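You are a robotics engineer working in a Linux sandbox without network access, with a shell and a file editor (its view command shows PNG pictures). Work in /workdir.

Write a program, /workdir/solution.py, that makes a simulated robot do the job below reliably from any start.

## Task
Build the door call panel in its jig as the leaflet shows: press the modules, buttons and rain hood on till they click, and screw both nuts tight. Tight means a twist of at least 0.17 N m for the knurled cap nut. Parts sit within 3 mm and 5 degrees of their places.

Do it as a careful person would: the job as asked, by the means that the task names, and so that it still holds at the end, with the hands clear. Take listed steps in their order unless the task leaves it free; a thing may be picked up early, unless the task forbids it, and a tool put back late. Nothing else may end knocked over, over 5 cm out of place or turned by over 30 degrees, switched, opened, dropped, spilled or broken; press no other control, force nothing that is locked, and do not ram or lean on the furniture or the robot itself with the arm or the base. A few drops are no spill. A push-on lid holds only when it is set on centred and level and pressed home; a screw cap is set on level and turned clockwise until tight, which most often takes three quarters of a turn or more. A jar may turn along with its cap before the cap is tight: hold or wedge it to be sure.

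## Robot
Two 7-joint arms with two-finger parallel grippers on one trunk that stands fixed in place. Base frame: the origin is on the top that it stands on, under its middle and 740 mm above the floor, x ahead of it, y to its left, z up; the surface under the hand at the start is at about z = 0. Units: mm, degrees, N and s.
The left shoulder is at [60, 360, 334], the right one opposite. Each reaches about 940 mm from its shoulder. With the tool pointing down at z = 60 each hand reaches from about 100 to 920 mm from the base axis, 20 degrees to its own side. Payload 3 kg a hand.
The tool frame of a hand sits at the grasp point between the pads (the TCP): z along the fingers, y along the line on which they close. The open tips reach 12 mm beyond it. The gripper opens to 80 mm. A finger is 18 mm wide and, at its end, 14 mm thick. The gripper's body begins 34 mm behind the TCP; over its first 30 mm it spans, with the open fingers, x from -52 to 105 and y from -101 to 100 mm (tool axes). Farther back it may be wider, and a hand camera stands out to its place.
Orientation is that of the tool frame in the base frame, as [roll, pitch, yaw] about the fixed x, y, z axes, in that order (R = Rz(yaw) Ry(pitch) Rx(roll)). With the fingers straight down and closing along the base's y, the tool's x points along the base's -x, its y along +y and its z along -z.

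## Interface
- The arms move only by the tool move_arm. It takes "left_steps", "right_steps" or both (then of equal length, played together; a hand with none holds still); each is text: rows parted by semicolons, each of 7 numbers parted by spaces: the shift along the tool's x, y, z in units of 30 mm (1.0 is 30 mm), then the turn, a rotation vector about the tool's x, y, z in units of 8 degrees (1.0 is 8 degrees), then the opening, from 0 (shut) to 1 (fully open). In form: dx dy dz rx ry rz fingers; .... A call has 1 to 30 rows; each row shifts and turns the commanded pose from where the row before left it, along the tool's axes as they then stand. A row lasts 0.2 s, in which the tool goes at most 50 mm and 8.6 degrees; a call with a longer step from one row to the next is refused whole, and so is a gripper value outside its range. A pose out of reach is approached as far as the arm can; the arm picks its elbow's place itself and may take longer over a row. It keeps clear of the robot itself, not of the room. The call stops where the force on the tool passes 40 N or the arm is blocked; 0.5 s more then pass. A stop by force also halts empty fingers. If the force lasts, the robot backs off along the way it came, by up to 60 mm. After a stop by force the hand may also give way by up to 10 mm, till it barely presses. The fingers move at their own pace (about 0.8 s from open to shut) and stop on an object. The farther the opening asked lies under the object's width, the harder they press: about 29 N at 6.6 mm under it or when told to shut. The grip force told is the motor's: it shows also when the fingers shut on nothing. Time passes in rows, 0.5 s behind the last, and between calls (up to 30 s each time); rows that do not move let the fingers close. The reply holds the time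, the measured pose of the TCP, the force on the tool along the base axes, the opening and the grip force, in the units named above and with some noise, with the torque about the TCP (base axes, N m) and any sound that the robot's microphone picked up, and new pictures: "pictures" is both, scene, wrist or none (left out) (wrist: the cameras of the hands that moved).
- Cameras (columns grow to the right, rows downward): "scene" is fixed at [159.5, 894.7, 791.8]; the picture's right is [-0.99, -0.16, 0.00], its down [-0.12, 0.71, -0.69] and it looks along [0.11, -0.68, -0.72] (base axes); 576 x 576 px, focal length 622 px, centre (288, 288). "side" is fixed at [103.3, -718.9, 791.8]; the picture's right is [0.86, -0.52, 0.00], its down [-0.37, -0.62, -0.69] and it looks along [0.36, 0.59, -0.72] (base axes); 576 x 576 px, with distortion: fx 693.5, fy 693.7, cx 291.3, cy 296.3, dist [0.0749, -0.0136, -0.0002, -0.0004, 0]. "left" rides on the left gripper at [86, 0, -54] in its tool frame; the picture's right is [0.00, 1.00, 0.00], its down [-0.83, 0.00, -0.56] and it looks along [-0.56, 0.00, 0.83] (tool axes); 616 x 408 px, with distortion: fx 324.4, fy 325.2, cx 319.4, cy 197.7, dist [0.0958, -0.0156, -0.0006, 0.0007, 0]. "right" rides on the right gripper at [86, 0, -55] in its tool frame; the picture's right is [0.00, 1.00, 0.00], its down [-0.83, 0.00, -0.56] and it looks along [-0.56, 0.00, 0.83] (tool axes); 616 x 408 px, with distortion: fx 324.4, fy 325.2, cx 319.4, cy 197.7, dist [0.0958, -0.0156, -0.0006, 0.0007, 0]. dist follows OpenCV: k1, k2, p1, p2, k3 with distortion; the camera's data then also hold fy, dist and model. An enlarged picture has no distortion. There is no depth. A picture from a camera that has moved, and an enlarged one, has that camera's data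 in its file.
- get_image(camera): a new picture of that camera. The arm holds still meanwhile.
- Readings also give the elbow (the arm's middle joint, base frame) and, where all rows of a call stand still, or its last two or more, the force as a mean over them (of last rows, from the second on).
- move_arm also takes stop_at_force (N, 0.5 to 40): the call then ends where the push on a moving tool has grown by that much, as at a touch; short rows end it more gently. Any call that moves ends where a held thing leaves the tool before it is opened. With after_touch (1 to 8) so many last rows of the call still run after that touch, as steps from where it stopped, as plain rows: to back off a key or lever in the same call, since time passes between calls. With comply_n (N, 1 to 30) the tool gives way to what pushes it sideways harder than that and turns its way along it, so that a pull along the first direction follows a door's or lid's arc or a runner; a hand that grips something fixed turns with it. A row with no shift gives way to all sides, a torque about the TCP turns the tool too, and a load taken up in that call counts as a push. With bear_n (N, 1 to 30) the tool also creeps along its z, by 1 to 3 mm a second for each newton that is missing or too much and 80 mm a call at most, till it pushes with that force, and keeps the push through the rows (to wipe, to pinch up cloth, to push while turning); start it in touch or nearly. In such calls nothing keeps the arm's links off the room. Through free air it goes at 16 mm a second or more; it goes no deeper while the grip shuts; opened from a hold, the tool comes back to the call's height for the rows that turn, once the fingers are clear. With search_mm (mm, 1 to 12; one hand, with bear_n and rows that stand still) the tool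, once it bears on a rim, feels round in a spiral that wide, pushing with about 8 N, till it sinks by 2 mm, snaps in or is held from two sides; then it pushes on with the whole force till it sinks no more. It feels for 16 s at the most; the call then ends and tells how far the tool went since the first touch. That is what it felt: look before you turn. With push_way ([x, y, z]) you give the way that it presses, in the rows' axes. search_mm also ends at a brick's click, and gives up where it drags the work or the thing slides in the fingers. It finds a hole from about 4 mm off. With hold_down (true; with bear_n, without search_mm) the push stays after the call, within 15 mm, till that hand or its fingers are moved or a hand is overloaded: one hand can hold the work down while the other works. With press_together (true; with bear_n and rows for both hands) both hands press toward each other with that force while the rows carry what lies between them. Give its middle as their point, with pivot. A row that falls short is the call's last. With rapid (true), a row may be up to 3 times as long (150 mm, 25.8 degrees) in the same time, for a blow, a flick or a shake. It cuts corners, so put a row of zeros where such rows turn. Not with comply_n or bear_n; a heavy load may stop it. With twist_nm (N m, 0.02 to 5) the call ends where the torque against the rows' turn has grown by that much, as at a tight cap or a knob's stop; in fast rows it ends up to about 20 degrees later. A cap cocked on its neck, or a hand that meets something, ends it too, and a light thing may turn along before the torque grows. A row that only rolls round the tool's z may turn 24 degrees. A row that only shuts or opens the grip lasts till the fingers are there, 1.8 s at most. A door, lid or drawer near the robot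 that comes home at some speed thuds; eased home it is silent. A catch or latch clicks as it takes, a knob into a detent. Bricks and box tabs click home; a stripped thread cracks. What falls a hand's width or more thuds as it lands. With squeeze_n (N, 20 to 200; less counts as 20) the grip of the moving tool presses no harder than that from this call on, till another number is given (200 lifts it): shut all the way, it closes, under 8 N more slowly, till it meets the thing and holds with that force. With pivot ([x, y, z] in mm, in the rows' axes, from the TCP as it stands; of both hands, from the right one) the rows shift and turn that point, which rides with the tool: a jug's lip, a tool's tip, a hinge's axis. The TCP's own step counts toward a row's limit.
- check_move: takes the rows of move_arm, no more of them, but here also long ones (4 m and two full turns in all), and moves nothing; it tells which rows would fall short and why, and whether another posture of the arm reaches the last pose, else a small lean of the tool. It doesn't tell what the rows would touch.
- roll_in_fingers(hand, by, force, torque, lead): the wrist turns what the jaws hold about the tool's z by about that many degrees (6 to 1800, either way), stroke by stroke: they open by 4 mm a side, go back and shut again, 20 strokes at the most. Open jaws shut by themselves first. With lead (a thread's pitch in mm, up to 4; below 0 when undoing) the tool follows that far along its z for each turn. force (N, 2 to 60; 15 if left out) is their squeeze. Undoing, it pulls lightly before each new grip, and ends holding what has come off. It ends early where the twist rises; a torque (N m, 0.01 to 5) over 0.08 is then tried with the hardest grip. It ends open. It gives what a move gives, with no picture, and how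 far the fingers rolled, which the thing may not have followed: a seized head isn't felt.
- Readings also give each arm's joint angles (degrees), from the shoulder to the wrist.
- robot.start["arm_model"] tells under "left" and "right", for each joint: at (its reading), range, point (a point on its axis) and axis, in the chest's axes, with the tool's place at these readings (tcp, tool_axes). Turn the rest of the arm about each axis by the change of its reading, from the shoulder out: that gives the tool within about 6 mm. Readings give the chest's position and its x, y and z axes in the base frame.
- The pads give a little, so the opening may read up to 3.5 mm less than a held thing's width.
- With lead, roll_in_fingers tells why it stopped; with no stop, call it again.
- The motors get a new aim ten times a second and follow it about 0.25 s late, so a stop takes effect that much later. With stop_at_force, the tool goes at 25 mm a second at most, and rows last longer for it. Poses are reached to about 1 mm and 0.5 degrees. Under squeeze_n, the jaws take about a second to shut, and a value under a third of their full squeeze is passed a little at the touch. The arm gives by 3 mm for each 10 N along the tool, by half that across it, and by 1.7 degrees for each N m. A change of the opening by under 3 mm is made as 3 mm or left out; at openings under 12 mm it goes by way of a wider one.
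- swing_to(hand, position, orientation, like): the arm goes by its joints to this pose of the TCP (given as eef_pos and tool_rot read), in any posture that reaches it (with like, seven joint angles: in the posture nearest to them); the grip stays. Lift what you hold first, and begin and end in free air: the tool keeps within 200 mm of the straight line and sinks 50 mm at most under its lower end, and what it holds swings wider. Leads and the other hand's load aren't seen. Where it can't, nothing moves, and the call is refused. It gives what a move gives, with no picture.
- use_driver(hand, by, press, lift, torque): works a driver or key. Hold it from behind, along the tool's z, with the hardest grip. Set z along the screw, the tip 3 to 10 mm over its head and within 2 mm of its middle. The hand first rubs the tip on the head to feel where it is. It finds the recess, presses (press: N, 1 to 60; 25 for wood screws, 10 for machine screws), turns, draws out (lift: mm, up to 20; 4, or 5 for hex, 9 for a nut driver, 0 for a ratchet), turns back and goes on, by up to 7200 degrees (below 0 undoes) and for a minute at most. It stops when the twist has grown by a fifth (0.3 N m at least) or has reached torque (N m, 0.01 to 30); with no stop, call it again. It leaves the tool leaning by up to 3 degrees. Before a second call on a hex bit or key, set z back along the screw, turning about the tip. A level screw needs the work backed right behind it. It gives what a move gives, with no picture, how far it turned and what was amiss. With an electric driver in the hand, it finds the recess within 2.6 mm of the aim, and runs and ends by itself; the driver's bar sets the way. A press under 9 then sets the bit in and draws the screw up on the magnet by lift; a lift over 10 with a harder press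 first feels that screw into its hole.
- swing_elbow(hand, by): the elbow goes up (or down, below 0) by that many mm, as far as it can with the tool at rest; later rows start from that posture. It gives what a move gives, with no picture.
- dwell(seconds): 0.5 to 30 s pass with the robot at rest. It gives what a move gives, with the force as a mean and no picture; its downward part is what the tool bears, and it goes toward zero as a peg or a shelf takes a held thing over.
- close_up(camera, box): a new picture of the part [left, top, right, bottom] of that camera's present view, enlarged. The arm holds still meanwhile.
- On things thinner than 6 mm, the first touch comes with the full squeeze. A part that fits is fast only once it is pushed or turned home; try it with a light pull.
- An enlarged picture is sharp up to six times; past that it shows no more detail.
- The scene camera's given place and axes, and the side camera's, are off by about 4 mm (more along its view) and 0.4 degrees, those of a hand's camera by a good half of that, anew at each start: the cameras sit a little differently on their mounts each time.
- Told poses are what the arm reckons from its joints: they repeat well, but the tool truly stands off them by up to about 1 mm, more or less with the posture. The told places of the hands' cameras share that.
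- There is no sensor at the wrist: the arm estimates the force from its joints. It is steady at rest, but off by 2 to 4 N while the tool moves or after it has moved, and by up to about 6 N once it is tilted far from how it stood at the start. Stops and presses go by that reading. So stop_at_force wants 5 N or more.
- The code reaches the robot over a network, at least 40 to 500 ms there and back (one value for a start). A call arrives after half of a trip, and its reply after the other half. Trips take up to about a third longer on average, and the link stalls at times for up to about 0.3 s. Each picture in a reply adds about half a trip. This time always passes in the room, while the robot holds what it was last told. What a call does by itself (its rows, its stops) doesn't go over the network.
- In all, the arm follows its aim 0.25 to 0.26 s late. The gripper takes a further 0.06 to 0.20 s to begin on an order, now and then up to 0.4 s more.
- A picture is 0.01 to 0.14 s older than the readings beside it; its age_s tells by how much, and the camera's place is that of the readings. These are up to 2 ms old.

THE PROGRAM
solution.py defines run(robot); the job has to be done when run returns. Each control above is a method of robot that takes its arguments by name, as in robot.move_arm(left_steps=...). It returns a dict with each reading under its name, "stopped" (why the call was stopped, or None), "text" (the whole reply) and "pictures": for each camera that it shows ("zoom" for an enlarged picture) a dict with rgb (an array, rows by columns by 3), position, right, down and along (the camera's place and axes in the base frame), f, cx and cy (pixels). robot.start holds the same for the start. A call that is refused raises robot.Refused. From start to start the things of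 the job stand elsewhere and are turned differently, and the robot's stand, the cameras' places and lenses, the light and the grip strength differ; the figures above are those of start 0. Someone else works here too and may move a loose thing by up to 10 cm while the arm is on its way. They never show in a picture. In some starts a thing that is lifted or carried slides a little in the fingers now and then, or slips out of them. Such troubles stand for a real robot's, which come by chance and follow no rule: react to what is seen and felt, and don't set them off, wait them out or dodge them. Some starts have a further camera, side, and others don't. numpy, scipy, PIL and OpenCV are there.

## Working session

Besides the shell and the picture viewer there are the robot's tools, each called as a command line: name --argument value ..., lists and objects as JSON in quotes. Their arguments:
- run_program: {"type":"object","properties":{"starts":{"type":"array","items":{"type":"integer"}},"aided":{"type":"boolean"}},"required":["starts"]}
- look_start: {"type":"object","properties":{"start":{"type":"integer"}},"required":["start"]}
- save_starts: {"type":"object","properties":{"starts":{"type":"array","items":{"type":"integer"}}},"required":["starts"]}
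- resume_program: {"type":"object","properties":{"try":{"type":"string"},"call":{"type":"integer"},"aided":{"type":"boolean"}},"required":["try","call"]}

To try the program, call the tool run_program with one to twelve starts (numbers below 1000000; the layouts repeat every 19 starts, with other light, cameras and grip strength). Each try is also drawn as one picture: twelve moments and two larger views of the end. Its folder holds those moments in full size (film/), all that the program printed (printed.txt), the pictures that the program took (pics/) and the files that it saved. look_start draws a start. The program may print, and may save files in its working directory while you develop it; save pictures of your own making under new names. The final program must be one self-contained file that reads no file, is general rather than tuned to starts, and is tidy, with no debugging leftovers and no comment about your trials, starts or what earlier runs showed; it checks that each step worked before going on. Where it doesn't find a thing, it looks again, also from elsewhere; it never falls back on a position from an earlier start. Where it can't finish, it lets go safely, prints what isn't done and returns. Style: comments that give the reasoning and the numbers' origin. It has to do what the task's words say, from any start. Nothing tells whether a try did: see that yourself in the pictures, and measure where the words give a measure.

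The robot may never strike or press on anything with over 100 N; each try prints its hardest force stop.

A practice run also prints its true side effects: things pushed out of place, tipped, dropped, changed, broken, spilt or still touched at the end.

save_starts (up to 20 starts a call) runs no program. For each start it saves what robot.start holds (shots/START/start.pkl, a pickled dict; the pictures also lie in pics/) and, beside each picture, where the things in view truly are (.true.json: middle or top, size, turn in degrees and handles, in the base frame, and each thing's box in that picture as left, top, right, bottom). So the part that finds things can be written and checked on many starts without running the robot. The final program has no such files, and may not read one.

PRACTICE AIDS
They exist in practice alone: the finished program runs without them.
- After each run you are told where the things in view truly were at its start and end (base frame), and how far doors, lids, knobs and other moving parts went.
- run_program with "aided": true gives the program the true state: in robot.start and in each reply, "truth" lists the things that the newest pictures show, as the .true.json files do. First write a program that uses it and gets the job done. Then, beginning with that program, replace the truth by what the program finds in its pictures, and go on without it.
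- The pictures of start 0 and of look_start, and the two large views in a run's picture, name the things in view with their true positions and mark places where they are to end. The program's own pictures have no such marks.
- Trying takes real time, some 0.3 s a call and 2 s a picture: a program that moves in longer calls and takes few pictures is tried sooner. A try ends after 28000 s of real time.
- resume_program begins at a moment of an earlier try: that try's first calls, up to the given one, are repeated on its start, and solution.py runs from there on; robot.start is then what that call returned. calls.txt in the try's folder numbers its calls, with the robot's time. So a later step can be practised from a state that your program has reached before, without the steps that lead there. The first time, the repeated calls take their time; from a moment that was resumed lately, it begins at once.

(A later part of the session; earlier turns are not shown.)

```bash
cd /workdir; for f in $(grep -l "PLAN hood .* w 3 " runs/04[689]_*/log.txt runs/054_*/log.txt); do echo "$f: $(awk '/PLAN hood .* w 3 /{p=1;printf "[%s %s] ", $7,$13; next} /PLAN/{p=0} p&&/TROUBLE|left the tool|view_load hood/{ if(/view_load/){sub(/.*sup/,"");printf "%s;", $0} else {sub(/^ *[0-9]+ +[0-9.]+ /,""); printf " <%s> ", substr($0,1,50)}}' $f | cut -c1-330)"; done | sed 's/runs.//;s/.log.txt//' | cut -c1-300
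```

```text
046_start4013: [right 0/0]  0.80 by [-0.04 -0.50 -0.61 -0.05 0.15 0.12] ; 0.81 by [-0.03 -0.35 -0.28 0.51 -0.03 0.08] ; <TROUBLE the hood is not home yet> 
046_start4014: [right -15/-15]  0.73 by [0.49 0.19 0.23 -0.57 -0.53 -0.09] ; 0.58 by [0.55 1.25 -0.64 -0.86 0.34 0.25] ; <TROUBLE the hood is not home yet> 
046_start4016: [right 0/0]  0.74 by [0.53 0.10 0.02 -0.16 0.05 -0.50] ; 0.63 by [0.01 0.24 -0.32 0.23 -0.10 0.25] ; <TROUBLE the hood is not home yet> 
046_start4017: [right -15/-15]  0.75 by [0.33 -0.15 -0.35 -0.38 0.05 -0.01] ; 0.63 by [0.50 0.87 -0.57 -0.43 0.04 0.36] ; <TROUBLE the hood is not home yet> 
046_start4022: [right -30/-30]  0.79 by [0.21 0.09 0.08 -0.10 0.19 -0.05] ; 0.70 by [-0.02 0.55 -0.31 -0.15 -0.08 0.47] ; <TROUBLE the hood is not home yet> 
046_start4024: [right -30/-30]  0.71 by [3.57 0.37 -1.56 -0.42 3.58 0.28] ; 0.71 by [-2.30 0.31 2.02 -0.21 -1.85 0.14] ; <TROUBLE the hood is not home yet> 
046_start4026: [right -16/-15]  <    rise r z 92.7 F [1.3, -0.3, -3.2] M [0.12, 0.2>  0.05 by [-3.16 0.02 -3.30 -0.07 -3.46 0.12] ; <TROUBLE the hood does not show in the fingers as i>  0.06 by [-0.60 0.03 -0.38 -0.10 -1.38 -0.06] ; <TROUBLE the hood does not show in the fingers as i> [right -15/-15
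048_start4039: [right -15/-15]  0.79 by [0.28 0.08 -0.22 -0.20 0.36 -0.11] ; 0.76 by [-0.44 0.57 -0.15 -0.09 -0.41 0.10] ; <TROUBLE the hood is not home yet> 
048_start4040: [right -15/-15]  0.79 by [-0.27 0.11 0.69 -0.23 0.26 -0.18] ; 0.80 by [-0.10 0.21 -0.19 0.29 0.02 -0.15] ; <TROUBLE the hood is not home yet> 
048_start4041: [right -30/-30]  0.79 by [0.05 -0.03 0.46 -0.06 0.11 -0.11] ; 0.80 by [-0.23 0.08 -0.11 -0.12 0.06 0.04] ; <TROUBLE the hood is not home yet> 
048_start4042: [right -15/-15]  0.76 by [0.12 0.20 -0.26 -0.40 -0.08 0.07] ; 0.78 by [-0.07 0.97 -1.16 -2.02 0.17 0.31] ; <TROUBLE the hood is not home yet> 
048_start4043: [right -30/-30]  0.78 by [0.96 0.12 -0.05 -0.20 0.34 0.01] ; 0.71 by [-0.19 0.74 -0.58 0.25 -0.01 0.47] ; <TROUBLE the hood is not home yet> 
048_start4044: [right -15/-15]  0.73 by [0.84 -0.07 0.05 -0.50 -0.29 -0.06] ; 0.77 by [-0.04 0.37 -0.43 -0.58 0.10 0.23] ; <TROUBLE the hood is not home yet> 
048_start4060: [right -30/-30]  0.66 by [0.71 -0.05 -1.67 -0.14 -1.56 -0.35] ; 0.66 by [-0.34 0.49 1.05 0.24 1.58 0.57] ; <TROUBLE the hood is not home yet> 
048_start4062: [right -30/-30]  0.79 by [0.63 0.15 0.25 -0.03 0.32 0.15] ; 0.72 by [-0.25 0.41 -0.32 0.23 0.02 0.33] ; <TROUBLE the hood is not home yet> 
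049_start4070: [right 0/0]  0.83 by [-0.34 0.07 0.09 -0.24 0.02 -0.29] ; 0.86 by [0.15 -0.48 -0.24 0.32 0.24 0.14] ; <TROUBLE the hood is not home yet> 
049_start4071: [right -15/-15]  0.75 by [0.15 -0.16 -0.15 -0.05 -0.03 0.08] ; 0.73 by [0.35 0.19 -0.23 0.13 0.04 0.15] ; <TROUBLE the hood is not home yet> 
049_start4073: [right 0/0]  0.77 by [0.82 0.55 0.94 -0.12 -0.05 0.06] ; 0.72 by [-0.07 0.39 -0.04 -0.45 -0.04 -0.11] ; <TROUBLE the hood is not home yet> 
049_start4074: [right -15/-15]  0.73 by [0.18 -0.34 0.80 -0.19 -0.26 0.52] ; 0.75 by [0.65 1.16 -0.93 -0.88 0.13 0.45] ; <TROUBLE the hood is not home yet> 
049_start4076: [right 0/0]  0.78 by [0.25 0.42 0.06 -0.46 -0.08 -0.14] ; 0.73 by [0.46 0.80 -0.56 -0.10 0.17 0.03] ; <TROUBLE the hood is not home yet> 
049_start4077: [right -15/-15]  0.77 by [2.67 0.12 1.21 -0.24 4.26 0.02] ; 0.72 by [-0.63 0.58 -0.35 -0.23 -0.18 0.71] ; <TROUBLE the hood is not home yet> 
049_start4080: [right -15/-15]  0.74 by [0.43 -0.11 0.24 -0.09 -0.33 0.16] ; 0.74 by [-0.05 0.33 -0.40 -0.58 0.08 0.13] ; <TROUBLE the hood is not home yet> 
049_start4082: [right -15/-15]  0.75 by [0.05 -0.34 -0.23 -0.12 -0.04 0.02] ; 0.79 by [0.07 0.11 -0.22 -0.12 0.13 0.25] ; <TROUBLE the hood is not home yet> 
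049_start4083: [right -15/-15]  0.75 by [0.22 -0.06 -0.05 0.00 -0.26 -0.01] ; 0.74 by [-0.06 0.29 -0.21 -0.51 0.11 0.12] ; <TROUBLE the hood is not home yet> 
054_start4095: [right 0/0]  0.78 by [0.39 0.13 0.09 -0.05 0.13 0.00] ; 0.71 by [-0.09 0.32 -0.52 0.07 0.06 0.16] ; <TROUBLE the hood is not home yet> 
054_start4097: [right -15/-15]  0.68 by [0.18 0.03 0.03 -0.10 0.19 -0.01] ; 0.65 by [-0.41 0.75 -0.39 -0.53 0.06 0.20] ; <TROUBLE the hood is not home yet> 
054_start4098: [right -30/-30]  0.81 by [0.12 0.05 -0.08 -0.24 0.36 -0.05] ; 0.77 by [0.23 0.67 -0.07 -0.31 0.10 0.11] ; <TROUBLE the hood is not home yet> 
054_start4099: [right -15/-15]  0.75 by [-0.02 -0.14 -0.38 -0.46 -0.53 -0.15] ; 0.79 by [0.66 1.21 -1.32 -1.30 0.22 0.43] ; <TROUBLE the hood is not home yet> 
054_start4100: [right -30/-30]  0.77 by [0.22 -0.16 -0.17 0.11 0.48 0.11] ; 0.55 by [-0.83 0.72 -0.10 0.20 -0.05 0.58] ; 0.78 by [3.91 0.10 2.04 -0.19 0.10 -0.02] ; 0.54 by [0.88 -0.00 -0.91 -0.14 -0.33 0.12] ; 0.80 by [-3.59 0.05 8.03 -0.19 -8.04 0.16] ; 0.77 by [4.55 0.03 -3.41 -0.19 3.48 0.13] ; 
054_start4102: [right -15/-15]  0.70 by [-0.02 -0.13 -0.01 -0.19 -0.71 -0.01] ; 0.77 by [0.66 1.00 -0.76 -0.79 0.74 0.47] ; <TROUBLE the hood is not home yet> 
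```

```bash
cd /workdir; awk '/PLAN hood/{p=1} p' runs/046_start4026/log.txt | cut -c1-210 | head -50; echo; grep -h "left the tool" runs/*/log.txt | grep -v " o 0.0 " | cut -c1-220 | head
```

```text
1501 2581.0 PLAN hood cpu 220 right cost 13.7 w 55 lean 45/-30 G -19.0 0.0 4.2 0.0 45.0 0.0 -> 424.3 -31.7 27.5 150.0 90.0 0.0
1507 2593.2   fit reach hood sup 0.45 by [2.43 -0.36 -0.13 0.02 0.01 0.30] 413.8 -49.9 32.9 180.0 0.1 -100.0
1511 2600.6     grip r z 28.8 F [0.5, -1.0, -0.2] M [0.05, 0.11, -0.03] o 54.9 39.2 
1518 2610.7   fit view_load hood sup 0.39 by [-0.04 0.05 -0.35 -0.35 -0.53 0.33] 
1518 2610.7 TROUBLE the hood does not show in the fingers as it should
1523 2619.0   fit view_load hood sup 0.45 by [0.15 -0.04 -0.17 -0.30 -0.67 0.37] 
1523 2619.0   fit view_load hood sup 0.45 by [4.11 0.20 1.90 -0.15 -0.58 0.62] 
1523 2619.0   fit view_load hood sup 0.45 by [2.08 0.19 -0.82 -0.09 -14.53 0.62] 
1526 2627.1   lower 0.36
1528 2629.7 PLAN hood cpu 224 right cost 14.1 w 55 lean 45/-30 G -19.0 0.0 4.2 0.0 45.0 0.0 -> 424.3 -48.2 27.5 -150.0 90.0 0.0
1533 2635.9   fit reach hood sup 0.45 by [3.01 -0.42 -0.18 0.02 0.02 -0.21] 416.8 -50.4 32.7 180.0 0.1 -100.2
1533 2635.9 TROUBLE the hood is not where it was
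1541 2644.8   identify 49 0.46 hood 447.9 -56.3 0.0 -0.0 0.0 -10.0 
1543 2646.8   identify 49 0.49 hood 410.1 -49.6 -0.0 0.0 0.0 -100.4 
1566 2688.2   inspect hood 0.74 guess 410.1 -49.6 -0.0 0.0 0.0 -100.4 now 414.3 -49.4 -0.1 0.1 1.2 -100.2
1566 2688.2 PLAN hood cpu 238 right cost 5.9 w 3 lean -16/-15 G -2.6 26.0 38.8 180.0 15.0 0.0 -> seat
1588 2740.9   fit view_seat panel sup 0.65 by [0.46 -0.97 0.58 0.01 0.01 0.11] 257.0 248.5 10.6 -0.0 0.0 -89.8
1594 2748.1   fit reach hood sup 0.73 by [0.56 -0.29 0.17 -0.19 0.85 -0.24] 413.9 -49.9 0.1 -0.1 2.0 -100.4
1598 2755.0     grip r z 38.7 F [1.4, -0.2, 0.2] M [-0.04, 0.57, 0.06] o 2.1 39.2 
1599 2756.4     rise r z 92.7 F [1.3, -0.3, -3.2] M [0.12, 0.28, -0.18] o 0.0 30.3 STOP stopped in row 4 (right hand): the held thing left the tool; the commanded pose is now the measured one
1604 2761.3   fit view_load hood sup 0.05 by [-3.16 0.02 -3.30 -0.07 -3.46 0.12] 
1604 2761.3 TROUBLE the hood does not show in the fingers as it should
1611 2769.5   fit view_load hood sup 0.06 by [-0.60 0.03 -0.38 -0.10 -1.38 -0.06] 
1611 2769.5 TROUBLE the hood does not show in the fingers as it should
1623 2786.7   identify 49 0.51 hood 424.7 -79.1 0.0 0.0 -0.0 164.9 
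1625 2788.7   identify 49 0.49 hood 397.3 -71.7 0.0 -0.0 0.0 -15.3 
1636 2800.8   inspect hood 0.82 guess 424.7 -79.1 0.0 0.0 -0.0 164.9 now 411.5 -75.6 0.4 -0.1 0.1 -105.1
1636 2800.8 PLAN hood cpu 256 right cost 6.6 w 3 lean -15/-15 G -26.0 12.4 38.8 180.0 15.0 90.0 -> seat
1643 2825.0   fit view_seat panel sup 0.67 by [-0.29 0.64 0.67 0.01 -0.01 -0.15] 256.7 249.1 10.7 0.0 0.0 -90.0
1649 2832.0   fit reach hood sup 0.86 by [-0.24 0.26 -0.23 0.05 -0.46 0.13] 411.8 -75.4 0.2 -0.0 -0.3 -105.0
1653 2838.9     grip r z 38.8 F [0.6, 0.4, 0.4] M [0.03, 0.23, -0.03] o 2.1 39.1 
1661 2848.2   fit view_load hood sup 0.77 by [0.05 0.11 0.00 -0.25 0.38 -0.12] 
1664 2855.8   lower 0.88
1666 2857.0   fit view_load hood sup 0.75 by [0.14 0.46 -0.11 -0.08 0.08 0.20] 
1666 2857.0   down hood mean [0.68 0.41 0.98] max 1.3
1670 2861.3   fit view_seat panel sup 0.72 by [0.30 -0.12 0.66 0.01 -0.00 -0.06] 257.0 249.0 10.7 0.0 0.0 -90.0
1670 2861.3   fit check_seat hood sup 0.78 by [-0.03 0.35 1.38 -0.31 -0.05 -0.08] 257.0 366.8 38.6 0.1 -0.3 -90.1
1670 2861.3   fit check_seat hood sup 0.60 by [1.88 0.60 -1.88 0.12 -3.37 -0.35] 258.9 367.1 40.3 3.4 0.1 -90.4
1670 2861.3   CHECK hood miss 1.6 [-0.35 -0.03 1.38 0.05 -0.31 -0.08]
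1670 2861.3 TROUBLE the hood is not home yet
1670 2861.3 PLAN hood cpu 257 right cost 4.6 w 42 lean -30/-30 G 0.9 3.5 51.4 180.0 30.0 36.0 -> seat
1676 2867.6   fit reach hood sup 0.79 by [0.62 -0.14 0.08 0.12 0.35 -0.15] 256.9 366.2 38.6 0.2 0.1 -90.3
1683 2880.0   fit view_seat panel sup 0.67 by [-0.01 0.06 0.47 0.01 0.00 0.07] 257.0 249.0 10.5 -0.0 0.0 -90.0
1683 2880.0   fit check_seat hood sup 0.82 by [-0.46 0.50 1.30 0.30 0.02 -0.50] 256.5 367.0 38.3 -0.0 0.3 -90.5
1683 2880.0   fit check_seat hood sup 0.81 by [-0.43 0.46 -3.67 0.27 0.01 -0.50] 256.5 367.0 38.3 -0.0 0.3 -90.5
1683 2880.0   CHECK hood miss 1.6 [-0.50 -0.46 1.30 -0.02 0.30 -0.50]
1683 2880.0 TROUBLE the hood is not home yet
1683 2880.0 PLAN hood cpu 258 right cost 5.3 w 42 lean 30/30 G 0.9 3.5 51.4 -180.0 -30.0 -144.0 -> seat
1687 2887.3   fit reach hood sup 0.83 by [-0.63 -0.64 0.13 -0.36 -0.37 0.10] 255.8 367.7 38.4 -0.4 -0.1 -90.4
1694 2899.6   fit view_seat panel sup 0.73 by [-0.05 0.67 0.85 0.00 0.00 0.08] 256.9 249.7 10.9 -0.0 0.0 -89.9

  79  113.3     travel r z 86.4 F [-0.7, -1.0, -0.3] M [0.01, -0.14, 0.05] o 26.5 0.1 STOP stopped (right hand): the held thing left the tool; the commanded pose is now the measured one
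  75  107.0     rise r z 94.7 F [0.6, -0.2, 0.5] M [0.06, 0.0, -0.45] o 30.8 0.1 STOP stopped in row 5 (right hand): the held thing left the tool; the commanded pose is now the measured one
1414 2134.8     travel l z 87.1 F [0.2, 1.3, 1.6] M [-0.14, 0.07, -0.06] o 12.2 0.0 STOP stopped (left hand): the held thing left the tool; the commanded pose is now the measured one
 911 1534.3     rise r z 77.7 F [-0.2, 1.3, 1.2] M [-0.13, -0.14, -0.07] o 5.2 0.0 STOP stopped in row 4 (right hand): the held thing left the tool; the commanded pose is now the measured one
 985 1665.2     rise r z 87.8 F [-0.3, 1.8, -0.2] M [-0.4, -0.03, -0.14] o 25.6 0.1 STOP stopped in row 5 (right hand): the held thing left the tool; the commanded pose is now the measured one
 200  323.7     rise l z 88.7 F [-1.0, 2.8, -0.4] M [-0.06, 0.0, 0.27] o 5.0 0.1 STOP stopped in row 4 (left hand): the held thing left the tool; the commanded pose is now the measured one
 849 1336.7     rise r z 78.9 F [0.9, 2.5, 1.6] M [0.07, 0.02, -0.28] o 15.0 0.1 STOP stopped in row 4 (right hand): the held thing left the tool; the commanded pose is now the measured one
```

```bash
cd /workdir; cat src/30_fit.py src/35_search.py
```

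```text
# ---------------------------------------------------------------------------------------------
# Fitting a shape's edges to pictures
# ---------------------------------------------------------------------------------------------

def camera_pose(picture):
    T = shift(*picture['position'])
    axes = np.column_stack([picture[key] for key in ('right', 'down', 'along')])
    T[:3, :3] = Rotation.from_matrix(axes).as_matrix()
    return T


class View:
    """An undistorted picture with its camera's pose (x right, y down, z along the view)."""

    def __init__(self, picture, pose, mat=None):
        self.rgb = np.asarray(picture['rgb'])
        self.f = picture['f']
        self.centre = np.array([picture['cx'], picture['cy']]) - 0.5    # pixel middles at integers
        self.pose = pose
        self.mat = mat_colour(self.rgb) if mat is None else mat
        self.blockers = []      # (shape, pose) of what is known to stand in the picture
        self.robot = np.zeros((0, 4))       # spheres round the robot's links: x, y, z, radius
        self.smooth = cv2.GaussianBlur(self.rgb.astype(np.float32), (0, 0), 0.8)

    def paints(self):
        return paint_maps(self.smooth, self.mat)

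    def hidden(self):
        """The pixels that the robot and the blockers take up."""
        v, u = np.indices(self.rgb.shape[:2])[:, ::4, ::4]
        rays = np.dstack([u - self.centre[0], v - self.centre[1], np.full(u.shape, self.f)])
        centres = apply(inverse(self.pose), self.robot[:, :3])
        along = (rays / np.linalg.norm(rays, axis=2, keepdims=True) @ centres.T).clip(min=0)
        hit = (np.square(centres).sum(1) - along ** 2 < self.robot[:, 3] ** 2).any(2)
        robot = cv2.resize(hit.astype(np.uint8), self.rgb.shape[1::-1]) > 0
        return robot | self.covered(self.blockers, 2)

    def open_paints(self):
        """The paint maps with a border; there and behind the robot, any paint may be."""
        maps = np.where(self.hidden[..., None], 0.3, self.paints)
        return np.pad(maps, ((1, 1), (1, 1), (0, 0)), constant_values=0.3)

    @property
    def eye(self):
        return self.pose[:3, 3]

    def project(self, points):
        p = apply(inverse(self.pose), points)
        return self.f * p[..., :2] / np.maximum(p[..., 2:], 1.0) + self.centre

    def ground(self, uv, z=0.0):
        """Where the rays through some pixels meet a level plane."""
        rays = np.c_[(uv - self.centre) / self.f, np.ones(len(uv))] @ self.pose[:3, :3].T
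        return self.eye + rays * (z - self.eye[2]) / np.minimum(rays[:, 2:], -0.05)

    def inside(self, uv, margin=0):
        rows, cols = self.rgb.shape[:2]
        return ((uv >= margin) & (uv <= np.array([cols, rows]) - 1 - margin)).all(-1)

    def outline(self, corners):
        return cv2.convexHull(self.project(corners).clip(-9000, 9000).round().astype(np.int32))

    def covered(self, items, grow=1):
        """The pixels that some (shape, pose) take up."""
        mask = np.zeros(self.rgb.shape[:2], np.uint8)
        for shape, T in items:
            for _, corners in shape.solids:
                cv2.fillConvexPoly(mask, self.outline(apply(T, corners)), 1)
        return cv2.dilate(mask, None, iterations=grow) > 0

    def visible(self, shape, T):
        """Indices of the shape's edge points that this view shows."""
        points = apply(T, shape.points)
        uv = self.project(points)
        index = np.flatnonzero(self.inside(uv, 4))
        for other, U in [(shape, T), *self.blockers]:
            back = inverse(U)
            index = index[~other.hides(apply(back, self.eye), apply(back, points[index]))]
        # Lines that are seen end on, or behind each other, must not outweigh the rest.
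        cells = uv[index] // (0.8 * self.f / norm(points.mean(0) - self.eye))
        return np.sort(index[np.unique(cells @ (1, 4096), return_index=True)[1]])


def sample(image, uv):
    """Bilinear samples of an image at an n x m x 2 array of pixel places."""
    uv = uv.astype(np.float32)
    return cv2.remap(image, uv[..., 0], uv[..., 1], cv2.INTER_LINEAR,
                     borderMode=cv2.BORDER_REPLICATE)


class Profiles:
    """The picture's edges that run beside a shape's edge points, up to `reach` mm off.

    Per point: `jacobian`, how a nudge of the shape about the centre moves it across its edge;
    `places` (mm across) and `strengths` (0 to 1) of the edges found that way, pixel by pixel.
    """

    def __init__(self, view, shape, T, index, reach, centre):
        points = apply(T, shape.points[index])
        uv = view.project(points)
        along = view.project(points + 0.1 * shape.tangents[index] @ T[:3, :3].T) - uv
        self.scale = view.f / np.maximum((points - view.eye) @ view.pose[:3, 2], 1.0)   # px per mm
        length = np.linalg.norm(along, axis=1) + 1e-9
        along /= length[:, None]
        across = along[:, ::-1] * [-1, 1]
        slant = (across * (uv - view.centre)).sum(1, keepdims=True) / view.f
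        direction = np.hstack([across, -slant]) @ view.pose[:3, :3].T
        self.jacobian = np.hstack([direction, np.cross(points - centre, direction) * math.pi / 180])

        n = int(np.clip(reach * self.scale.max(), 3, 120)) + 2
        steps = np.arange(-n, n + 1.0)
        grid = uv[:, None] + across[:, None] * steps[None, :, None]
        before, here, after = (sample(view.smooth, grid + k * along[:, None]) for k in (-2, 0, 2))
        profile = (before + here + after) / 3
        slope = np.linalg.norm(profile[:, 2:] - profile[:, :-2], axis=2) / 2
        # An edge that crosses the model's at a wide angle belongs to something else.
        lengthwise = np.linalg.norm(after - before, axis=2)[:, 2:-2] / 4
        left, peak, right = slope[:, :-2], slope[:, 1:-1], slope[:, 2:]
        is_peak = (peak > left) & (peak >= right) & (lengthwise < 0.7 * peak)
        is_peak &= (length > 0.02 * self.scale)[:, None]      # not seen end on
        fraction = 0.5 * (left - right) / np.minimum(left - 2 * peak + right, -1e-9)
        self.places = (steps[2:-2] + is_peak * fraction) / self.scale[:, None]
        # Contrast makes an edge as strong in the shade as in the light; the offset keeps the
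        # grain in black areas from counting. Grain gives up to 0.015, real edges 0.04 and more.
        contrast = peak / (profile[:, 2:-2].mean(2) + 25)
        self.strengths = is_peak * contrast ** 3 / (contrast ** 3 + 0.03 ** 3)

    def support(self, nudges, tolerance):
        """For each nudge, the number of points that then lie on an edge."""
        sigma = max(tolerance * self.scale.mean(), 0.9)
        table = ndimage.gaussian_filter1d(self.strengths, sigma, mode='constant')
        table = np.pad(np.minimum(table * sigma * math.sqrt(2 * math.pi), 1), ((0, 0), (1, 1)))
        column = (nudges @ self.jacobian.T) * self.scale + table.shape[1] / 2
        return table[np.arange(len(table)), column.clip(0, table.shape[1] - 1).astype(int)].sum(1)

    def nearest(self, tolerance):
        """Per point: the offset to the edges close by, a weight for it, and its support."""
        sigma = np.maximum(tolerance, 0.9 / self.scale)[:, None]
        belief = self.strengths * np.exp(-0.5 * (self.places / sigma) ** 2)
        total = belief.sum(1)
        return (belief * self.places).sum(1) / (total + 1e-9), total / (total + 0.15), belief.max(1)


def fit_pose(shape, guess, views, freedom, axes=np.eye(4)):
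    """Pull a guessed pose onto the pictures' edges.

    freedom: how far the pose is likely to be off the guess, along and about the given axes.
    Gives the pose and the share of the visible edge points that lie on a picture's edge.
    """
    basis = np.kron(np.eye(2), axes[:3, :3]) * freedom      # x is the nudge in these units
    centre = apply(guess, shape.middle)

    def pose(x):
        return nudge(guess, basis @ x, centre)

    def profiles(x, shown, reach):
        return [Profiles(view, shape, pose(x), index, reach, centre + (basis @ x)[:3])
                for view, index in shown]

    def showing(x, most):
        shown = [(view, view.visible(shape, pose(x))) for view in views]
        return [(view, i[::len(i) // most + 1]) for view, i in shown if len(i) >= 8]

    # Edges run side by side a millimetre or two apart, so the whole range is searched first:
    # the best of many random nudges breed ever closer ones.
    rng, shown = np.random.default_rng(0), showing(np.zeros(6), 250)
    if not shown:
        return guess, 0.0
    moves = np.vstack([p.jacobian for p in profiles(np.zeros(6), shown, 0)]) @ basis
    effect = np.sqrt(np.square(moves).mean(0)) + 1e-6
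    tolerance, count = norm(effect), len(moves)
    found = profiles(np.zeros(6), shown, 3 * tolerance)
    x = np.vstack([np.zeros(6), rng.normal(0, 1, (1500, 6))])
    for tolerance in tolerance / np.array([4, 7, 12, 20]):
        merit = sum(p.support(x @ basis.T, tolerance) for p in found) / count
        best = x[np.argsort(0.004 * np.square(x).sum(1) - merit)[:40]]
        steps = rng.normal(0, 1, (20, *best.shape)) * np.minimum(tolerance / effect, 0.5)
        x = np.vstack([best, *(best + steps)])

    x = best[0]
    for tolerance in (max(2 * tolerance, 0.4), max(tolerance, 0.25), 0.2):
        shown = showing(x, 500)
        if not shown:
            return guess, 0.0
        for _ in range(3):
            A, b, support = np.eye(6), -x, []
            for p in profiles(x, shown, 2.5 * tolerance):
                offset, weight, seen = p.nearest(tolerance)
                # Neighbouring points share their errors, so each counts for less than one.
                J, weight = p.jacobian @ basis, weight / (0.3 + 2 * tolerance) ** 2
                A, b = A + J.T @ (J * weight[:, None]), b + J.T @ (weight * offset)
                support.append(seen)
            x = x + np.linalg.solve(A, b)
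    return pose(x), float(np.concatenate(support).mean())


# ---------------------------------------------------------------------------------------------
# Searching a picture for a shape
# ---------------------------------------------------------------------------------------------

def paint_template(shape, T=None, rim=0):
    """Sample points of a shape, as it lies in a pose or any way up: place, normal and paint.

    A rim of mat, so many mm outside the shape, keeps it from matching inside something larger.
    """
    up = np.zeros(3) if T is None else T[2, :3]
    rows = np.c_[shape.skin, shape.normals, shape.paints][shape.normals @ up > -0.5]
    # Small patches of another paint tell the ends apart, so they get more than their share.
    groups = [rows[rows[:, 6] == paint] for paint in np.unique(rows[:, 6])]
    rows = [group[:min(90, int(2.5 * len(group) ** 0.5))] for group in groups]
    if rim:
        level, height = np.delete(np.eye(3), np.abs(up).argmax(), 0), shape.size @ np.abs(up)
        for t in np.linspace(-0.9, 0.9, 12):
            for side in np.array([(1, t), (-1, t), (t, 1), (t, -1)]) @ level:
                place = shape.middle + side * (shape.size / 2 + rim) - up * height / 2
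                # With this normal the point faces the eye unless the shape stands before it.
                normal = (np.trunc(side) * min(height, 25) / rim + up) / 2
                rows.append([np.r_[place, normal, 0]])
    return np.vstack(rows).astype(np.float32)


def paint_scores(view, template, poses):
    """For each pose, the share of the template's points that show in their paint."""
    cx, cy = view.centre + 1.5      # one for the maps' border, and a half for rounding
    lens = np.array([[view.f, 0, cx], [0, view.f, cy], [0, 0, 1]])
    places = np.c_[template[:, :3], np.ones(len(template), np.float32)].T
    paints = template[:, 6].astype(np.int32)
    rows, cols, _ = view.open_paints.shape
    scores = []
    for T in np.array_split(poses, len(poses) // 2000 + 1):
        p = (lens @ (inverse(view.pose) @ T)[:, :3]).astype(np.float32).reshape(-1, 4) @ places
        depth = np.maximum(p[2::3], 1)
        u = (p[0::3] / depth).clip(0, cols - 1).astype(np.int32)
        v = (p[1::3] / depth).clip(0, rows - 1).astype(np.int32)
        sight = np.einsum('nij,ni->nj', T[:, :3, :3], view.eye - T[:, :3, 3]).astype(np.float32)
        facing = np.maximum(sight @ template[:, 3:6].T, 0)
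        fits = view.open_paints.ravel()[(v * cols + u) * len(PAINTS) + paints]
        scores.append((fits * facing).sum(1) / (facing.sum(1) + 1e-6))
    return np.concatenate(scores)


def level_steps(steps):
    """Poses from rows of x, y and yaw."""
    T = np.tile(np.eye(4), (len(steps), 1, 1))
    c, s = np.cos(np.radians(steps[:, 2])), np.sin(np.radians(steps[:, 2]))
    T[:, 0, 0], T[:, 0, 1], T[:, 1, 0], T[:, 1, 1], T[:, :2, 3] = c, -s, s, c, steps[:, :2]
    return T


def paint_search(view, shape, rest, spots, pitch, count):
    """The best few (score, pose) of a resting shape over spots that lie `pitch` apart."""
    template = paint_template(shape, rest, 0.7 * pitch)
    reach = np.linalg.norm(apply(rest, shape.corners)[:, :2], axis=1).max()
    twist = min(30, math.degrees(1.5 * pitch / reach))
    turns = len(shape.symmetries) if abs(rest[2, 2]) > 0.9 else 1
    yaws = np.arange(0, 360 / turns, twist)
    steps = np.c_[np.repeat(spots[:, :2], len(yaws), 0), np.tile(yaws, len(spots))]

    def rate(steps):
        return paint_scores(view, template, level_steps(steps) @ rest)

    def distinct(steps, scores, count):
        kept = []
        while len(kept) < count and scores.max(initial=0) > 0:
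            kept.append(scores.argmax())
            off = steps - steps[kept[-1]]
            turned = np.abs((off[:, 2] * turns + 180) % 360 - 180) / turns
            scores = np.where((np.hypot(*off[:, :2].T) < reach / 2) & (turned < 35), 0, scores)
        return kept

    steps = steps[distinct(steps, rate(steps), 5 * count)]
    if not len(steps):
        return []
    around = np.array(list(itertools.product((0, -1, 1), repeat=3))) * [pitch, pitch, twist]
    for scale in (0.7, 0.5, 0.3, 0.15):
        tried = steps[:, None] + scale * around
        scores = rate(tried.reshape(-1, 3)).reshape(len(steps), -1)
        steps, scores = tried[np.arange(len(steps)), scores.argmax(1)], scores.max(1)
    return [(scores[i], level_steps(steps)[i] @ rest) for i in distinct(steps, scores, count)]


def lying(shape, error):
    """The freedom of a thing on the table whose ends are known to so many mm."""
    return [error, error, 0.5, 0.1, 0.1, min(120 * error / shape.size.max(), 8)]


def aslant(shape, pose, error):
    """The freedom of a thing that may lie any way, and its axes. From above, heights show least."""
    roll, swing = 120 * error / shape.size[1], 120 * error / shape.size.max()
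    return [error, error, 2 * error, roll, 2 * swing, swing], turn(z=heading(pose[:3, 0]))


def settle(shape, guess, views, freedom, axes=np.eye(4)):
    """fit_pose for a thing that is newly found, and may lie any way up.

    A nut looks alike from both ends, but for the hole that shows as a dark middle.
    """
    for _ in range(2):
        T, support = fit_pose(shape, guess, views, freedom, axes)
        if shape is not SHAPES['nut'] or abs(T[2, 2]) < 0.5:
            return T, support
        upright = T[2, 2] > 0
        rings = apply(T, [circle(0, 0, r, shape.size[2] * upright) for r in (1.5, 7)])
        middle, face = np.median(sample(views[0].smooth, views[0].project(rings))[..., 0], axis=1)
        if upright == (middle > 0.6 * face):
            return T, support
        guess = T @ shift(z=shape.size[2]) @ turn(x=180)
    return T, 0.0


def confirm(view, shape, guess):
    """Fit a guess to the edges; gives (score, pose), where paint and edges must both agree."""
    T, support = settle(shape, guess, [view], lying(shape, 2.5))
    paint = paint_scores(view, paint_template(shape, T, 4), T[None])[0]
    return paint * (1 + support) / 2, T


def oddness(shape, rest):
    """A handicap for a match: things mostly lie as low as they can, and seldom upside down."""
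    heights = [apply(T, shape.corners)[:, 2].max() for T in (rest, *shape.rests)]
    return 0.005 * (heights[0] - min(heights)) + 0.1 * (rest[2, 2] < -0.5)


def identify(view, kinds, spots, pitch):
    """What may lie at some spots: (score, kind, pose) for the likeliest few, the best first.

    kinds: for each kind that is sought, a handicap that comes off its scores.
    """
    rough = [(score - oddness(SHAPES[kind], rest) - kinds[kind], kind, T)
             for kind in kinds for rest in SHAPES[kind].rests[:1 if SHAPES[kind].is_long else None]
             for score, T in paint_search(view, SHAPES[kind], rest, spots, pitch, 2)]
    rough.sort(key=lambda entry: -entry[0])
    found = []
    for rank, (_, kind, guess) in enumerate(rough[:10]):
        shape = SHAPES[kind]
        # Paint tells little of a thing's turn, so the best guesses are tried turned too.
        yaws = (0, 180) if shape.is_long else (0, -22, 22, 45, -90, 90, 180)
        for yaw in yaws if rank < 2 else (0,):
            turned = nudge(guess, np.r_[0, 0, 0, 0, 0, yaw], apply(guess, shape.middle))
            score, T = confirm(view, shape, turned)
            found.append((score - oddness(shape, T) - kinds[kind], kind, T))
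    return sorted(found, key=lambda entry: -entry[0])


def scatter(poses, shape, error, rng):
    """The poses, each shifted and turned at random by about so many mm."""
    steps = np.tile(np.eye(4), (len(poses), 1, 1))
    by, about = rng.normal(0, error, (2, len(poses), 3))
    about *= 120 / np.array([shape.size[1], *[shape.size.max()] * 2])
    steps[:, :3, :3] = Rotation.from_rotvec(about, degrees=True).as_matrix()
    steps[:, :3, 3] = by + shape.middle - steps[:, :3, :3] @ shape.middle
    return poses @ steps


def tumble_search(views, shape, rest, lean, middles, count):
    """The best few poses of a shape near one of some points, leaning off a rest by so many degrees.

    Of many random poses the best ones breed, each apart from the others, in ever smaller steps.
    """
    rng, template = np.random.default_rng(0), paint_template(shape)

    def rate(poses):
        lowest = (poses[:, 2, :3] @ box_corners(shape.bounds).T).min(1) + poses[:, 2, 3]
        scores = np.mean([paint_scores(view, template, poses) for view in views], axis=0)
        leans = np.degrees(np.arccos((poses[:, 2, :3] @ rest[2, :3]).clip(-1, 1)))
        return scores - 0.02 * (np.maximum(-2 - lowest, 0) + np.maximum(leans - lean, 0))

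    poses = level_steps(np.c_[np.zeros((40000, 2)), rng.uniform(0, 360, 40000)]) @ rest
    poses[:, :3, 3] = rng.choice(middles, len(poses)) - poses[:, :3, :3] @ shape.middle
    poses = scatter(poses, shape, 4, rng)
    poses = poses[np.argsort(-rate(poses))[:120]]
    for error in (6, 5, 4, 3, 2, 2, 1, 1):
        tried = scatter(np.tile(poses, (40, 1, 1)), shape, error, rng)
        tried[:len(poses)] = poses
        scores = rate(tried).reshape(40, -1)
        poses = tried.reshape(40, -1, 4, 4)[scores.argmax(0), np.arange(len(poses))]
    kept = []
    for score, T in sorted(zip(scores.max(0), poses), key=lambda entry: -entry[0]):
        if all(corner_miss(shape, T @ S, U) > 6 for _, U in kept for S in shape.symmetries):
            kept.append((score, T))
        if len(kept) == count:
            break
    return kept


def corner_miss(shape, A, B):
    """How far a shape's corners lie apart in two poses, at the most."""
    return np.linalg.norm(apply(A, shape.corners) - apply(B, shape.corners), axis=1).max()


def fit_mount(view):
    """How a hand's camera truly sits on the tool, from where the fingertips show in its picture."""
    (fingers, tool), view.blockers = view.blockers[0], []
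    # Mounts are off by about 1.5 mm across the view, 2.5 mm along it, and 0.2 degrees.
    seen, support = fit_pose(fingers, tool, [view], [2, 2, 3, 0.2, 0.2, 0.2], view.pose)
    return inverse(seen) @ view.pose, support
```

```bash
cd /workdir; cat src/55_room.py; cat tools/dry.py tools/vw.py tools/sub.py; ls runs/054_start4094/*.pkl | sed 's/.*\///' | tr '\n' ' ' | cut -c1-2500
```

```text
# ---------------------------------------------------------------------------------------------
# What is known of the room
# ---------------------------------------------------------------------------------------------

class Thing:
    def __init__(self, kind, x=0.0, z=0.0):
        self.kind, self.shape = kind, SHAPES[kind]
        self.seat = shift(x, 0, z)              # its place in the panel, from the jig's underside
        self.pose, self.score = None, 0.0       # where it lies, and how well it was seen there
        self.last_seen = None                   # where to look first when it is lost
        self.aslant = False                     # whether it may lie other than flat on the table
        self.searches = 0                       # how often it was sought since it was last held
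        self.seated = False                     # whether it lies on its seat, loose or not
        self.fitted = False                     # whether it is part of the panel
        self.tries = 0                          # how often it was taken to its seat

    @property
    def item(self):
        return self.shape, self.pose

    @property
    def middle(self):
        return apply(self.pose, self.shape.middle)

    def put(self, pose, score=1.0, aslant=False):
        self.pose, self.score, self.aslant = pose, score, aslant

    def lose(self, place=None):
        self.last_seen = self.middle if place is None else place
        self.pose, self.score, self.seated = None, 0.0, False


# The ground as a grid of points, as far as the arms reach and their cameras see.
CELL = 5
GROUND = np.stack(np.meshgrid(np.arange(-150, 900, CELL), np.arange(-800, 1000, CELL), 0.0,
                              indexing='ij'), -1)[:, :, 0]


def on_ground(view, mask):
    """A mask of pixels, carried over to the cells of the ground."""
    uv = view.project(GROUND)
    return (sample(mask.astype(np.uint8), uv.round()) > 0) & view.inside(uv)


class Room:
    def __init__(self, things):
        self.things = things
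        self.leaflet = Thing('leaflet')
        self.clutter = np.zeros((0, 4))
        self.snapped = False        # whether a click was heard since a part was last picked up
        self.mat = np.array([[-150, -800], [900, 1000]])        # its near right and far left corner
        # Till the table has been seen, the hands stay high and come no nearer to the wall.
        self.floor, self.wall = 290.0, 720.0

    def known(self, without=()):
        return [t.item for t in (*self.things, self.leaflet)
                if t.pose is not None and t not in without]

    def on_mat(self, points, margin=0):
        places = points[:, :2]
        return ((places > self.mat[0] + margin) & (places < self.mat[1] - margin)).all(1)

    def unexplained(self, view, *without):
        """The pixels over the mat that show neither it, nor the robot, nor a known thing."""
        mask = (view.paints[..., 0] < 0.3) & ~view.hidden & ~view.covered(self.known(without), 3)
        v, u = np.nonzero(mask)
        mask[v, u] = self.on_mat(view.ground(np.c_[u, v]))
        return cv2.morphologyEx(mask.astype(np.uint8), cv2.MORPH_OPEN, np.ones((2, 2)))

    def expected(self, view, without):
        """How well each pixel fits the paint that the mat and the known things would show there."""
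        solids = [(paint, apply(T, corners)) for shape, T in self.known([without])
                  for paint, corners in shape.solids]
        drawn = np.zeros(view.rgb.shape[:2], np.uint8)
        for paint, corners in sorted(solids, key=lambda solid: solid[1][:, 2].max()):
            cv2.fillConvexPoly(drawn, view.outline(corners), list(PAINTS).index(paint))
        near = [cv2.dilate(np.uint8(drawn == i), None) for i in range(len(PAINTS))]
        return (view.paints * np.dstack(near)).max(2)

    def chart_mat(self, views):
        """Find the mat's edges, and the leaflet from the bare mat round its foot."""
        bare = np.any([on_ground(v, (v.paints[..., 0] > 0.5) & ~v.hidden) for v in views], axis=0)
        labels, _ = ndimage.label(ndimage.binary_opening(bare, iterations=2))
        cells = GROUND[labels == np.bincount(labels[labels > 0]).argmax()][:, :2]
        self.mat = np.percentile(cells, [0.7, 99.9], axis=0)
        # The table ends 40 mm beyond the mat, and the wall stands right behind it.
        self.floor, self.wall = 45.0, self.mat[1, 0] + 35

        x, y = np.mgrid[-300:301:CELL, -300:301:CELL]
        best = (0.4, None)
        for yaw in range(-130, -49, 2):     # the leaflet faces the robot, more or less
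            along, back, _ = apply(turn(z=-yaw), np.stack([x, y, 0 * x], -1)).transpose(2, 0, 1)
            outside = np.maximum(np.abs(along) - 210, -96.5 - back)
            inner, outer = (outside < 0) & (back < -20), (outside > 0) & (outside < 25) & (back < 0)
            foot = outer / outer.sum() - 4 * inner / inner.sum()
            merit = cv2.filter2D(bare.astype(np.float32), -1, foot, borderType=cv2.BORDER_CONSTANT)
            # The mat's own far edge looks much the same from the front.
            merit[GROUND[..., 0] > self.mat[1, 0] + 40] = 0
            if merit.max() > best[0]:
                best = merit.max(), on_table(*GROUND.reshape(-1, 3)[merit.argmax(), :2], yaw)
        if best[1] is not None:
            freedom = [4, 4, 0.5, 0.1, 0.1, 1]
            self.leaflet.pose, _ = fit_pose(self.leaflet.shape, best[1], views, freedom)
        return bare

    def chart_clutter(self, views, bare):
        """Whatever else stands on the mat counts as 80 mm high, more than a tub or a carton."""
        foreign = np.any([on_ground(view, self.unexplained(view)) for view in views], axis=0)
        cells = GROUND[::2, ::2][ndimage.binary_opening(foreign & ~bare, iterations=2)[::2, ::2]]
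        self.clutter = spheres(np.vstack([cells + [0, 0, z] for z in (10, 30, 50, 70)]), 10)

    def obstacles(self, without=()):
        return np.vstack([self.clutter, *[spheres(apply(T, shape.bulk), 0)
                                          for shape, T in self.known(without)]])

    def link_gap(self, links):
        tall = self.obstacles()
        gap = sphere_gap(links, tall[tall[:, 2] > 60])
        return np.minimum.reduce([gap, (links[..., 2] - links[..., 3]).min(1),
                                  self.wall - (links[..., 0] + links[..., 3]).max(1)])

    def box_gaps(self, boxes, poses, obstacles, floor, enough):
        """How far some boxes keep off obstacles, floor and wall at each pose, up to `enough`."""
        corners = box_corners(boxes) @ poses[:, :3, :3].transpose(0, 2, 1) + poses[:, None, :3, 3]
        lows, highs = corners.min(1), corners.max(1)
        gaps = np.minimum(lows[:, 2] - floor, self.wall - highs[:, 0]).clip(max=enough)

        def within(points, low, high):
            reach = enough + points[:, 3:]
            return points[((points[:, :3] > low - reach) & (points[:, :3] < high + reach)).all(1)]

        obstacles = within(obstacles, lows.min(0), highs.max(0))
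        for i in np.flatnonzero(gaps > 0) if len(obstacles) else ():
            near = within(obstacles, lows[i], highs[i])
            if not len(near):
                continue
            near[:, :3] = apply(inverse(poses[i]), near[:, :3])
            near = within(near, boxes[..., 0].min(0), boxes[..., 1].max(0))
            gaps[i] = (box_distance(boxes, near[:, :3]) - near[:, 3]).min(initial=gaps[i])
        return gaps

    def travel_gap(self, poses, gap, load):
        """How far the hand and its load keep off the room at each of the tool's poses."""
        bulk = [(hand_boxes(load.width if load else gap), poses)]
        if load:
            bulk.append((load.thing.shape.bounds, poses @ inverse(load.grasp)))
        obstacles = self.obstacles()
        return np.min([self.box_gaps(*b, obstacles, self.floor, 20) for b in bulk], axis=0)
"""Dry run of planning and routes on a kinematic stand-in: dry.py N.. | dry.py RUN CALL"""
import sys,time,pickle
from truthfit import *
np.set_printoptions(precision=1, suppress=True, linewidth=200)
class Fake:
    class Refused(Exception): pass
    def __init__(s,n):
        s.start=pickle.load(open('/workdir/shots/%d/start.pkl'%(n%19),'rb')); s.r={k:v for k,v in s.start.items() if k not in('pictures',)}; s.r['stopped']=None; s.r['text']=''; s.swings=0
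    def put(s,a,q):
        T=a.chain.forward(q)[0][0]; n=a.name; s.r=dict(s.r)
        s.r[n+'_joint angles']=list(np.ravel(q)); s.r[n+'_eef_pos']=T[:3,3]; s.r[n+'_tool_rot']=Rotation.from_matrix(T[:3,:3]).as_euler('xyz',degrees=True); return s.r
    def swing_to(s,hand,position,orientation,like):
        s.swings+=1; a=s.arms[hand]; T=shift(*position); T[:3,:3]=Rotation.from_euler('xyz',orientation,degrees=True).as_matrix(); return s.put(a,a.chain.solve(T[None],np.array(like),free=True)[0])
    def check_move(s,**k): return {'text':''}
    def move_arm(s,**k):
        n='left' if 'left_steps' in k else 'right'; a=s.arms[n]; q=np.array(s.r[n+'_joint angles']); T=a.chain.forward(q)[0][0]
        for row in k[n+'_steps'].split(';'):
            v=np.array(row.split(),float); T=T@shift(*v[:3]*30)@turn(*v[3:6]*8); q,ok=a.chain.solve(T[None],q,free=True)
        s.put(a,q); s.r[n+'_opening']=max(v[6]*80,getattr(s,'width',0)); return s.r
def make(n):
    r=Fake(n); job=Job(r); r.arms={a.name:a for a in job.arms}; room=job.room
    room.floor=45; room.wall=780-50*(n%19 in (13,15)); room.mat=np.array([[-45,-650],[room.wall-35,850]])
    for k,T in true_poses(n):
        t=room.leaflet if k=='leaflet' else next(t for t in room.things if t.kind==k and t.pose is None)
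        t.pose=T
    job.jig.seated=True
    for a in job.arms: a.reply=r.put(a,PARKED); a.aim=a.pose
    for a in job.arms: a.reply=r.r
    return r,job
def restore(job,st):
    r=job.room
    for t,d in zip((*r.things,r.leaflet),st['things']): vars(t).update(d)
    vars(r).update(st['room'])
def lean(T): return round(math.copysign(math.degrees(math.acos(min(1,-T[2,2]))),T[2,0]))
def step(r,job,t,m):
    a=m.arm; r.width=0; a.grip(m.width+JAW_ROOM); stage='seat'
    try:
        if m.result is None: job.approach(a,m.target@m.grasp)
        stage='pick'; job.approach(a,t.pose@m.grasp); a.move(t.pose@m.grasp); r.width=m.width; a.grip(0)
        old=t.pose; a.load=Load(t,m.grasp,m.width); t.pose=None; a.rise(a.aim); stage='carry'
        job.approach(a,m.target@m.grasp); a.move(m.target@m.grasp); t.pose=m.target if m.result is None else m.result; a.let_go(); r.width=0
        t.fitted=t.seated=m.result is None
    except Trouble as e:
        job.planner.failures.append(job.planner.at)
        if a.load: t.pose=old; a.let_go()
        return '%s: %s'%(stage,e)
def play(n,r,job):
    out=[]; t00=time.process_time()
    for t in job.parts:
        for k in range(6):
            if t.fitted: break
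            m=job.planner.plan(t,job.seat(t))
            if m.arm is None: out.append('%s NOPLAN'%t.kind); break
            d='%s %s %.1f w%d l%d/%d%s'%(t.kind[:3],m.arm.name[0],m.cost,m.width,lean(t.pose@m.grasp),lean(m.target@m.grasp),'' if m.result is None else '>(%d,%d)'%tuple(m.result[:2,3]))
            e=step(r,job,t,m)
            if e or m.cost>(5 if m.result is None else 9): out.append(d+(' !!'+e if e else ''))
        if not t.fitted: t.pose=job.seat(t); t.fitted=t.seated=True; out.append(t.kind+' FAILED')
    print(n,'T%d'%(time.process_time()-t00),'sw%d'%r.swings,' | '.join(out),flush=True)
if __name__=='__main__':
    if '_' in sys.argv[1]:
        n=int(sys.argv[1].split('start')[1]); r,job=make(n); restore(job,pickle.load(open('/workdir/runs/%s/state_%04d.pkl'%(sys.argv[1],int(sys.argv[2])),'rb'))); play(n,r,job)
    else:
        for n in map(int,sys.argv[1:]): play(n,*make(n))
from dev import *
import pickle
def view_of(path):
    d=pickle.load(open('/workdir/runs/'+path,'rb'))
    v=View(dict(rgb=cv2.imdecode(d['rgb'],1),f=d['f'],cx=d['centre'][0]+.5,cy=d['centre'][1]+.5),d['pose'],d['mat']); v.robot=d['robot']
    return v,d
def views(run,call):
    out=[]
    for f in sorted(glob.glob('/workdir/runs/%s/v%04d_round*'%(run,call))):
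        v,d=view_of(run+'/'+os.path.basename(f))
        v.blockers=[(fingers_shape(80),d['tool'])]
        room=Room([]); room.known=lambda w,d=d:[(SHAPES[k],T) for k,T in d['known']]
        v.raw=v.paints
        v.paints=v.paints*(1-0.6*room.expected(v,None)[...,None]); out.append(v)
    return out,d
def insp(vs,sh,middle):
    found=[]
    for rest in sh.rests:
      for lean in (5,20,50):
        for s0,g in tumble_search(vs,sh,rest,lean,middle[None],3):
            T,s=settle(sh,g,vs,*aslant(sh,g,2.5))
            p=np.mean([paint_scores(v,paint_template(sh),T[None]) for v in vs])
            found.append([0,p,s,T,g,sum(len(v.visible(sh,T)) for v in vs)])
    most=max(e[5] for e in found)
    for e in found: e[0]=e[1]**.5*(.2+e[2]*(e[5]/most)**.2)
    return sorted(map(tuple,found),key=lambda e:-e[0])
def sub(p, *pairs):
    p='/workdir/'+p
    s=open(p).read()
    for a,b in pairs:
        assert s.count(a)==1, (p, a, s.count(a))
        s=s.replace(a,b)
    open(p,'w').write(s)
def between(p, a, b, new):
    p='/workdir/'+p
    s=open(p).read()
    i=s.index(a); j=s.index(b, i+1) if b else len(s)
    open(p,'w').write(s[:i]+new+s[j:])
state_0073.pkl state_0105.pkl state_0134.pkl state_0157.pkl state_0204.pkl state_0237.pkl state_0270.pkl state_0292.pkl state_0316.pkl state_0348.pkl state_0388.pkl state_0425.pkl state_0456.pkl state_0498.pkl state_0550.pkl state_0589.pkl state_0628.pkl state_0663.pkl state_0705.pkl state_0791.pkl state_0906.pkl state_0978.pkl state_1018.pkl state_1108.pkl state_1180.pkl state_1225.pkl state_1270.pkl state_1342.pkl state_1382.pkl state_1422.pkl state_1493.pkl state_1533.pkl state_1573.pkl state_1645.pkl state_1768.pkl state_1926.pkl v0045_id.pkl v0047_id.pkl v0049_id.pkl v0051_id.pkl v0053_id.pkl v0055_id.pkl v0057_id.pkl v0059_id.pkl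 v0061_id.pkl v0063_id.pkl v0065_id.pkl v0067_id.pkl v0073_id.pkl v0791_round0.pkl v0791_round1.pkl v0791_round2.pkl v0834_round0.pkl v0834_round1.pkl v0834_round2.pkl v0870_round0.pkl v0870_round1.pkl v0870_round2.pkl v0906_round0.pkl v0906_round1.pkl v0906_round2.pkl v0942_round0.pkl v0942_round1.pkl v0942_round2.pkl v0978_round0.pkl v0978_round1.pkl v0978_round2.pkl v1018_round0.pkl v1018_round1.pkl v1018_round2.pkl v1035_round0.pkl v1035_round1.pkl v1035_round2.pkl v1072_round0.pkl v1072_round1.pkl v1072_round2.pkl v1108_round0.pkl v1108_round1.pkl v1108_round2.pkl v1144_round0.pkl v1144_round1.pkl v1144_round2.pkl v1180_round0.pkl v1180_round1.pkl v1180_round2.pkl v1185_id.pkl v1225_round0.pkl v1225_round1.pkl v1225_round2.pkl v1230_id.pkl v1270_round0.pkl v1270_round1.pkl v1270_round2.pkl v1306_round0.pkl v1306_round1.pkl v1306_round2.pkl v1342_round0.pkl v1342_round1.pkl v1342_round2.pkl v1382_round0.pkl v1382_round1.pkl v1382_round2.pkl v1422_round0.pkl v1422_round1.pkl v1422_round2.pkl v1458_round0.pkl v1458_round1.pkl v1458_round2.pkl v1493_round0.pkl v1493_round1.pkl v1493_round2.pkl v1533_round0.pkl v1533_round1.pkl v1533_round2.pkl v1573_round0.pkl v1573_round1.pkl v1573_round2.pkl v1609_round0.pkl v1609_round1.pkl v1609_round2.pkl v1645_round0.pkl v1645_round1.pkl v1645_round2.pkl v1650_id.pkl v1652_id.pkl v1654_id.pkl v1656_id.pkl v1692_round0.pkl v1692_round1.pkl v1692_round2.pkl v1732_round0.pkl v1732_round1.pkl v1732_round2.pkl v1768_round0.pkl v1768_round1.pkl v1768_round2.pkl v1808_round0.pkl v1808_round1.pkl v1808_round2.pkl v1848_round0.pkl v1848_round1.pkl v1848_round2.pkl v1884_round0.pkl v1884_round1.pkl v1884_round2.pkl v1895_round0.pkl v1895_round1.pkl v1895_round2.pkl 
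```

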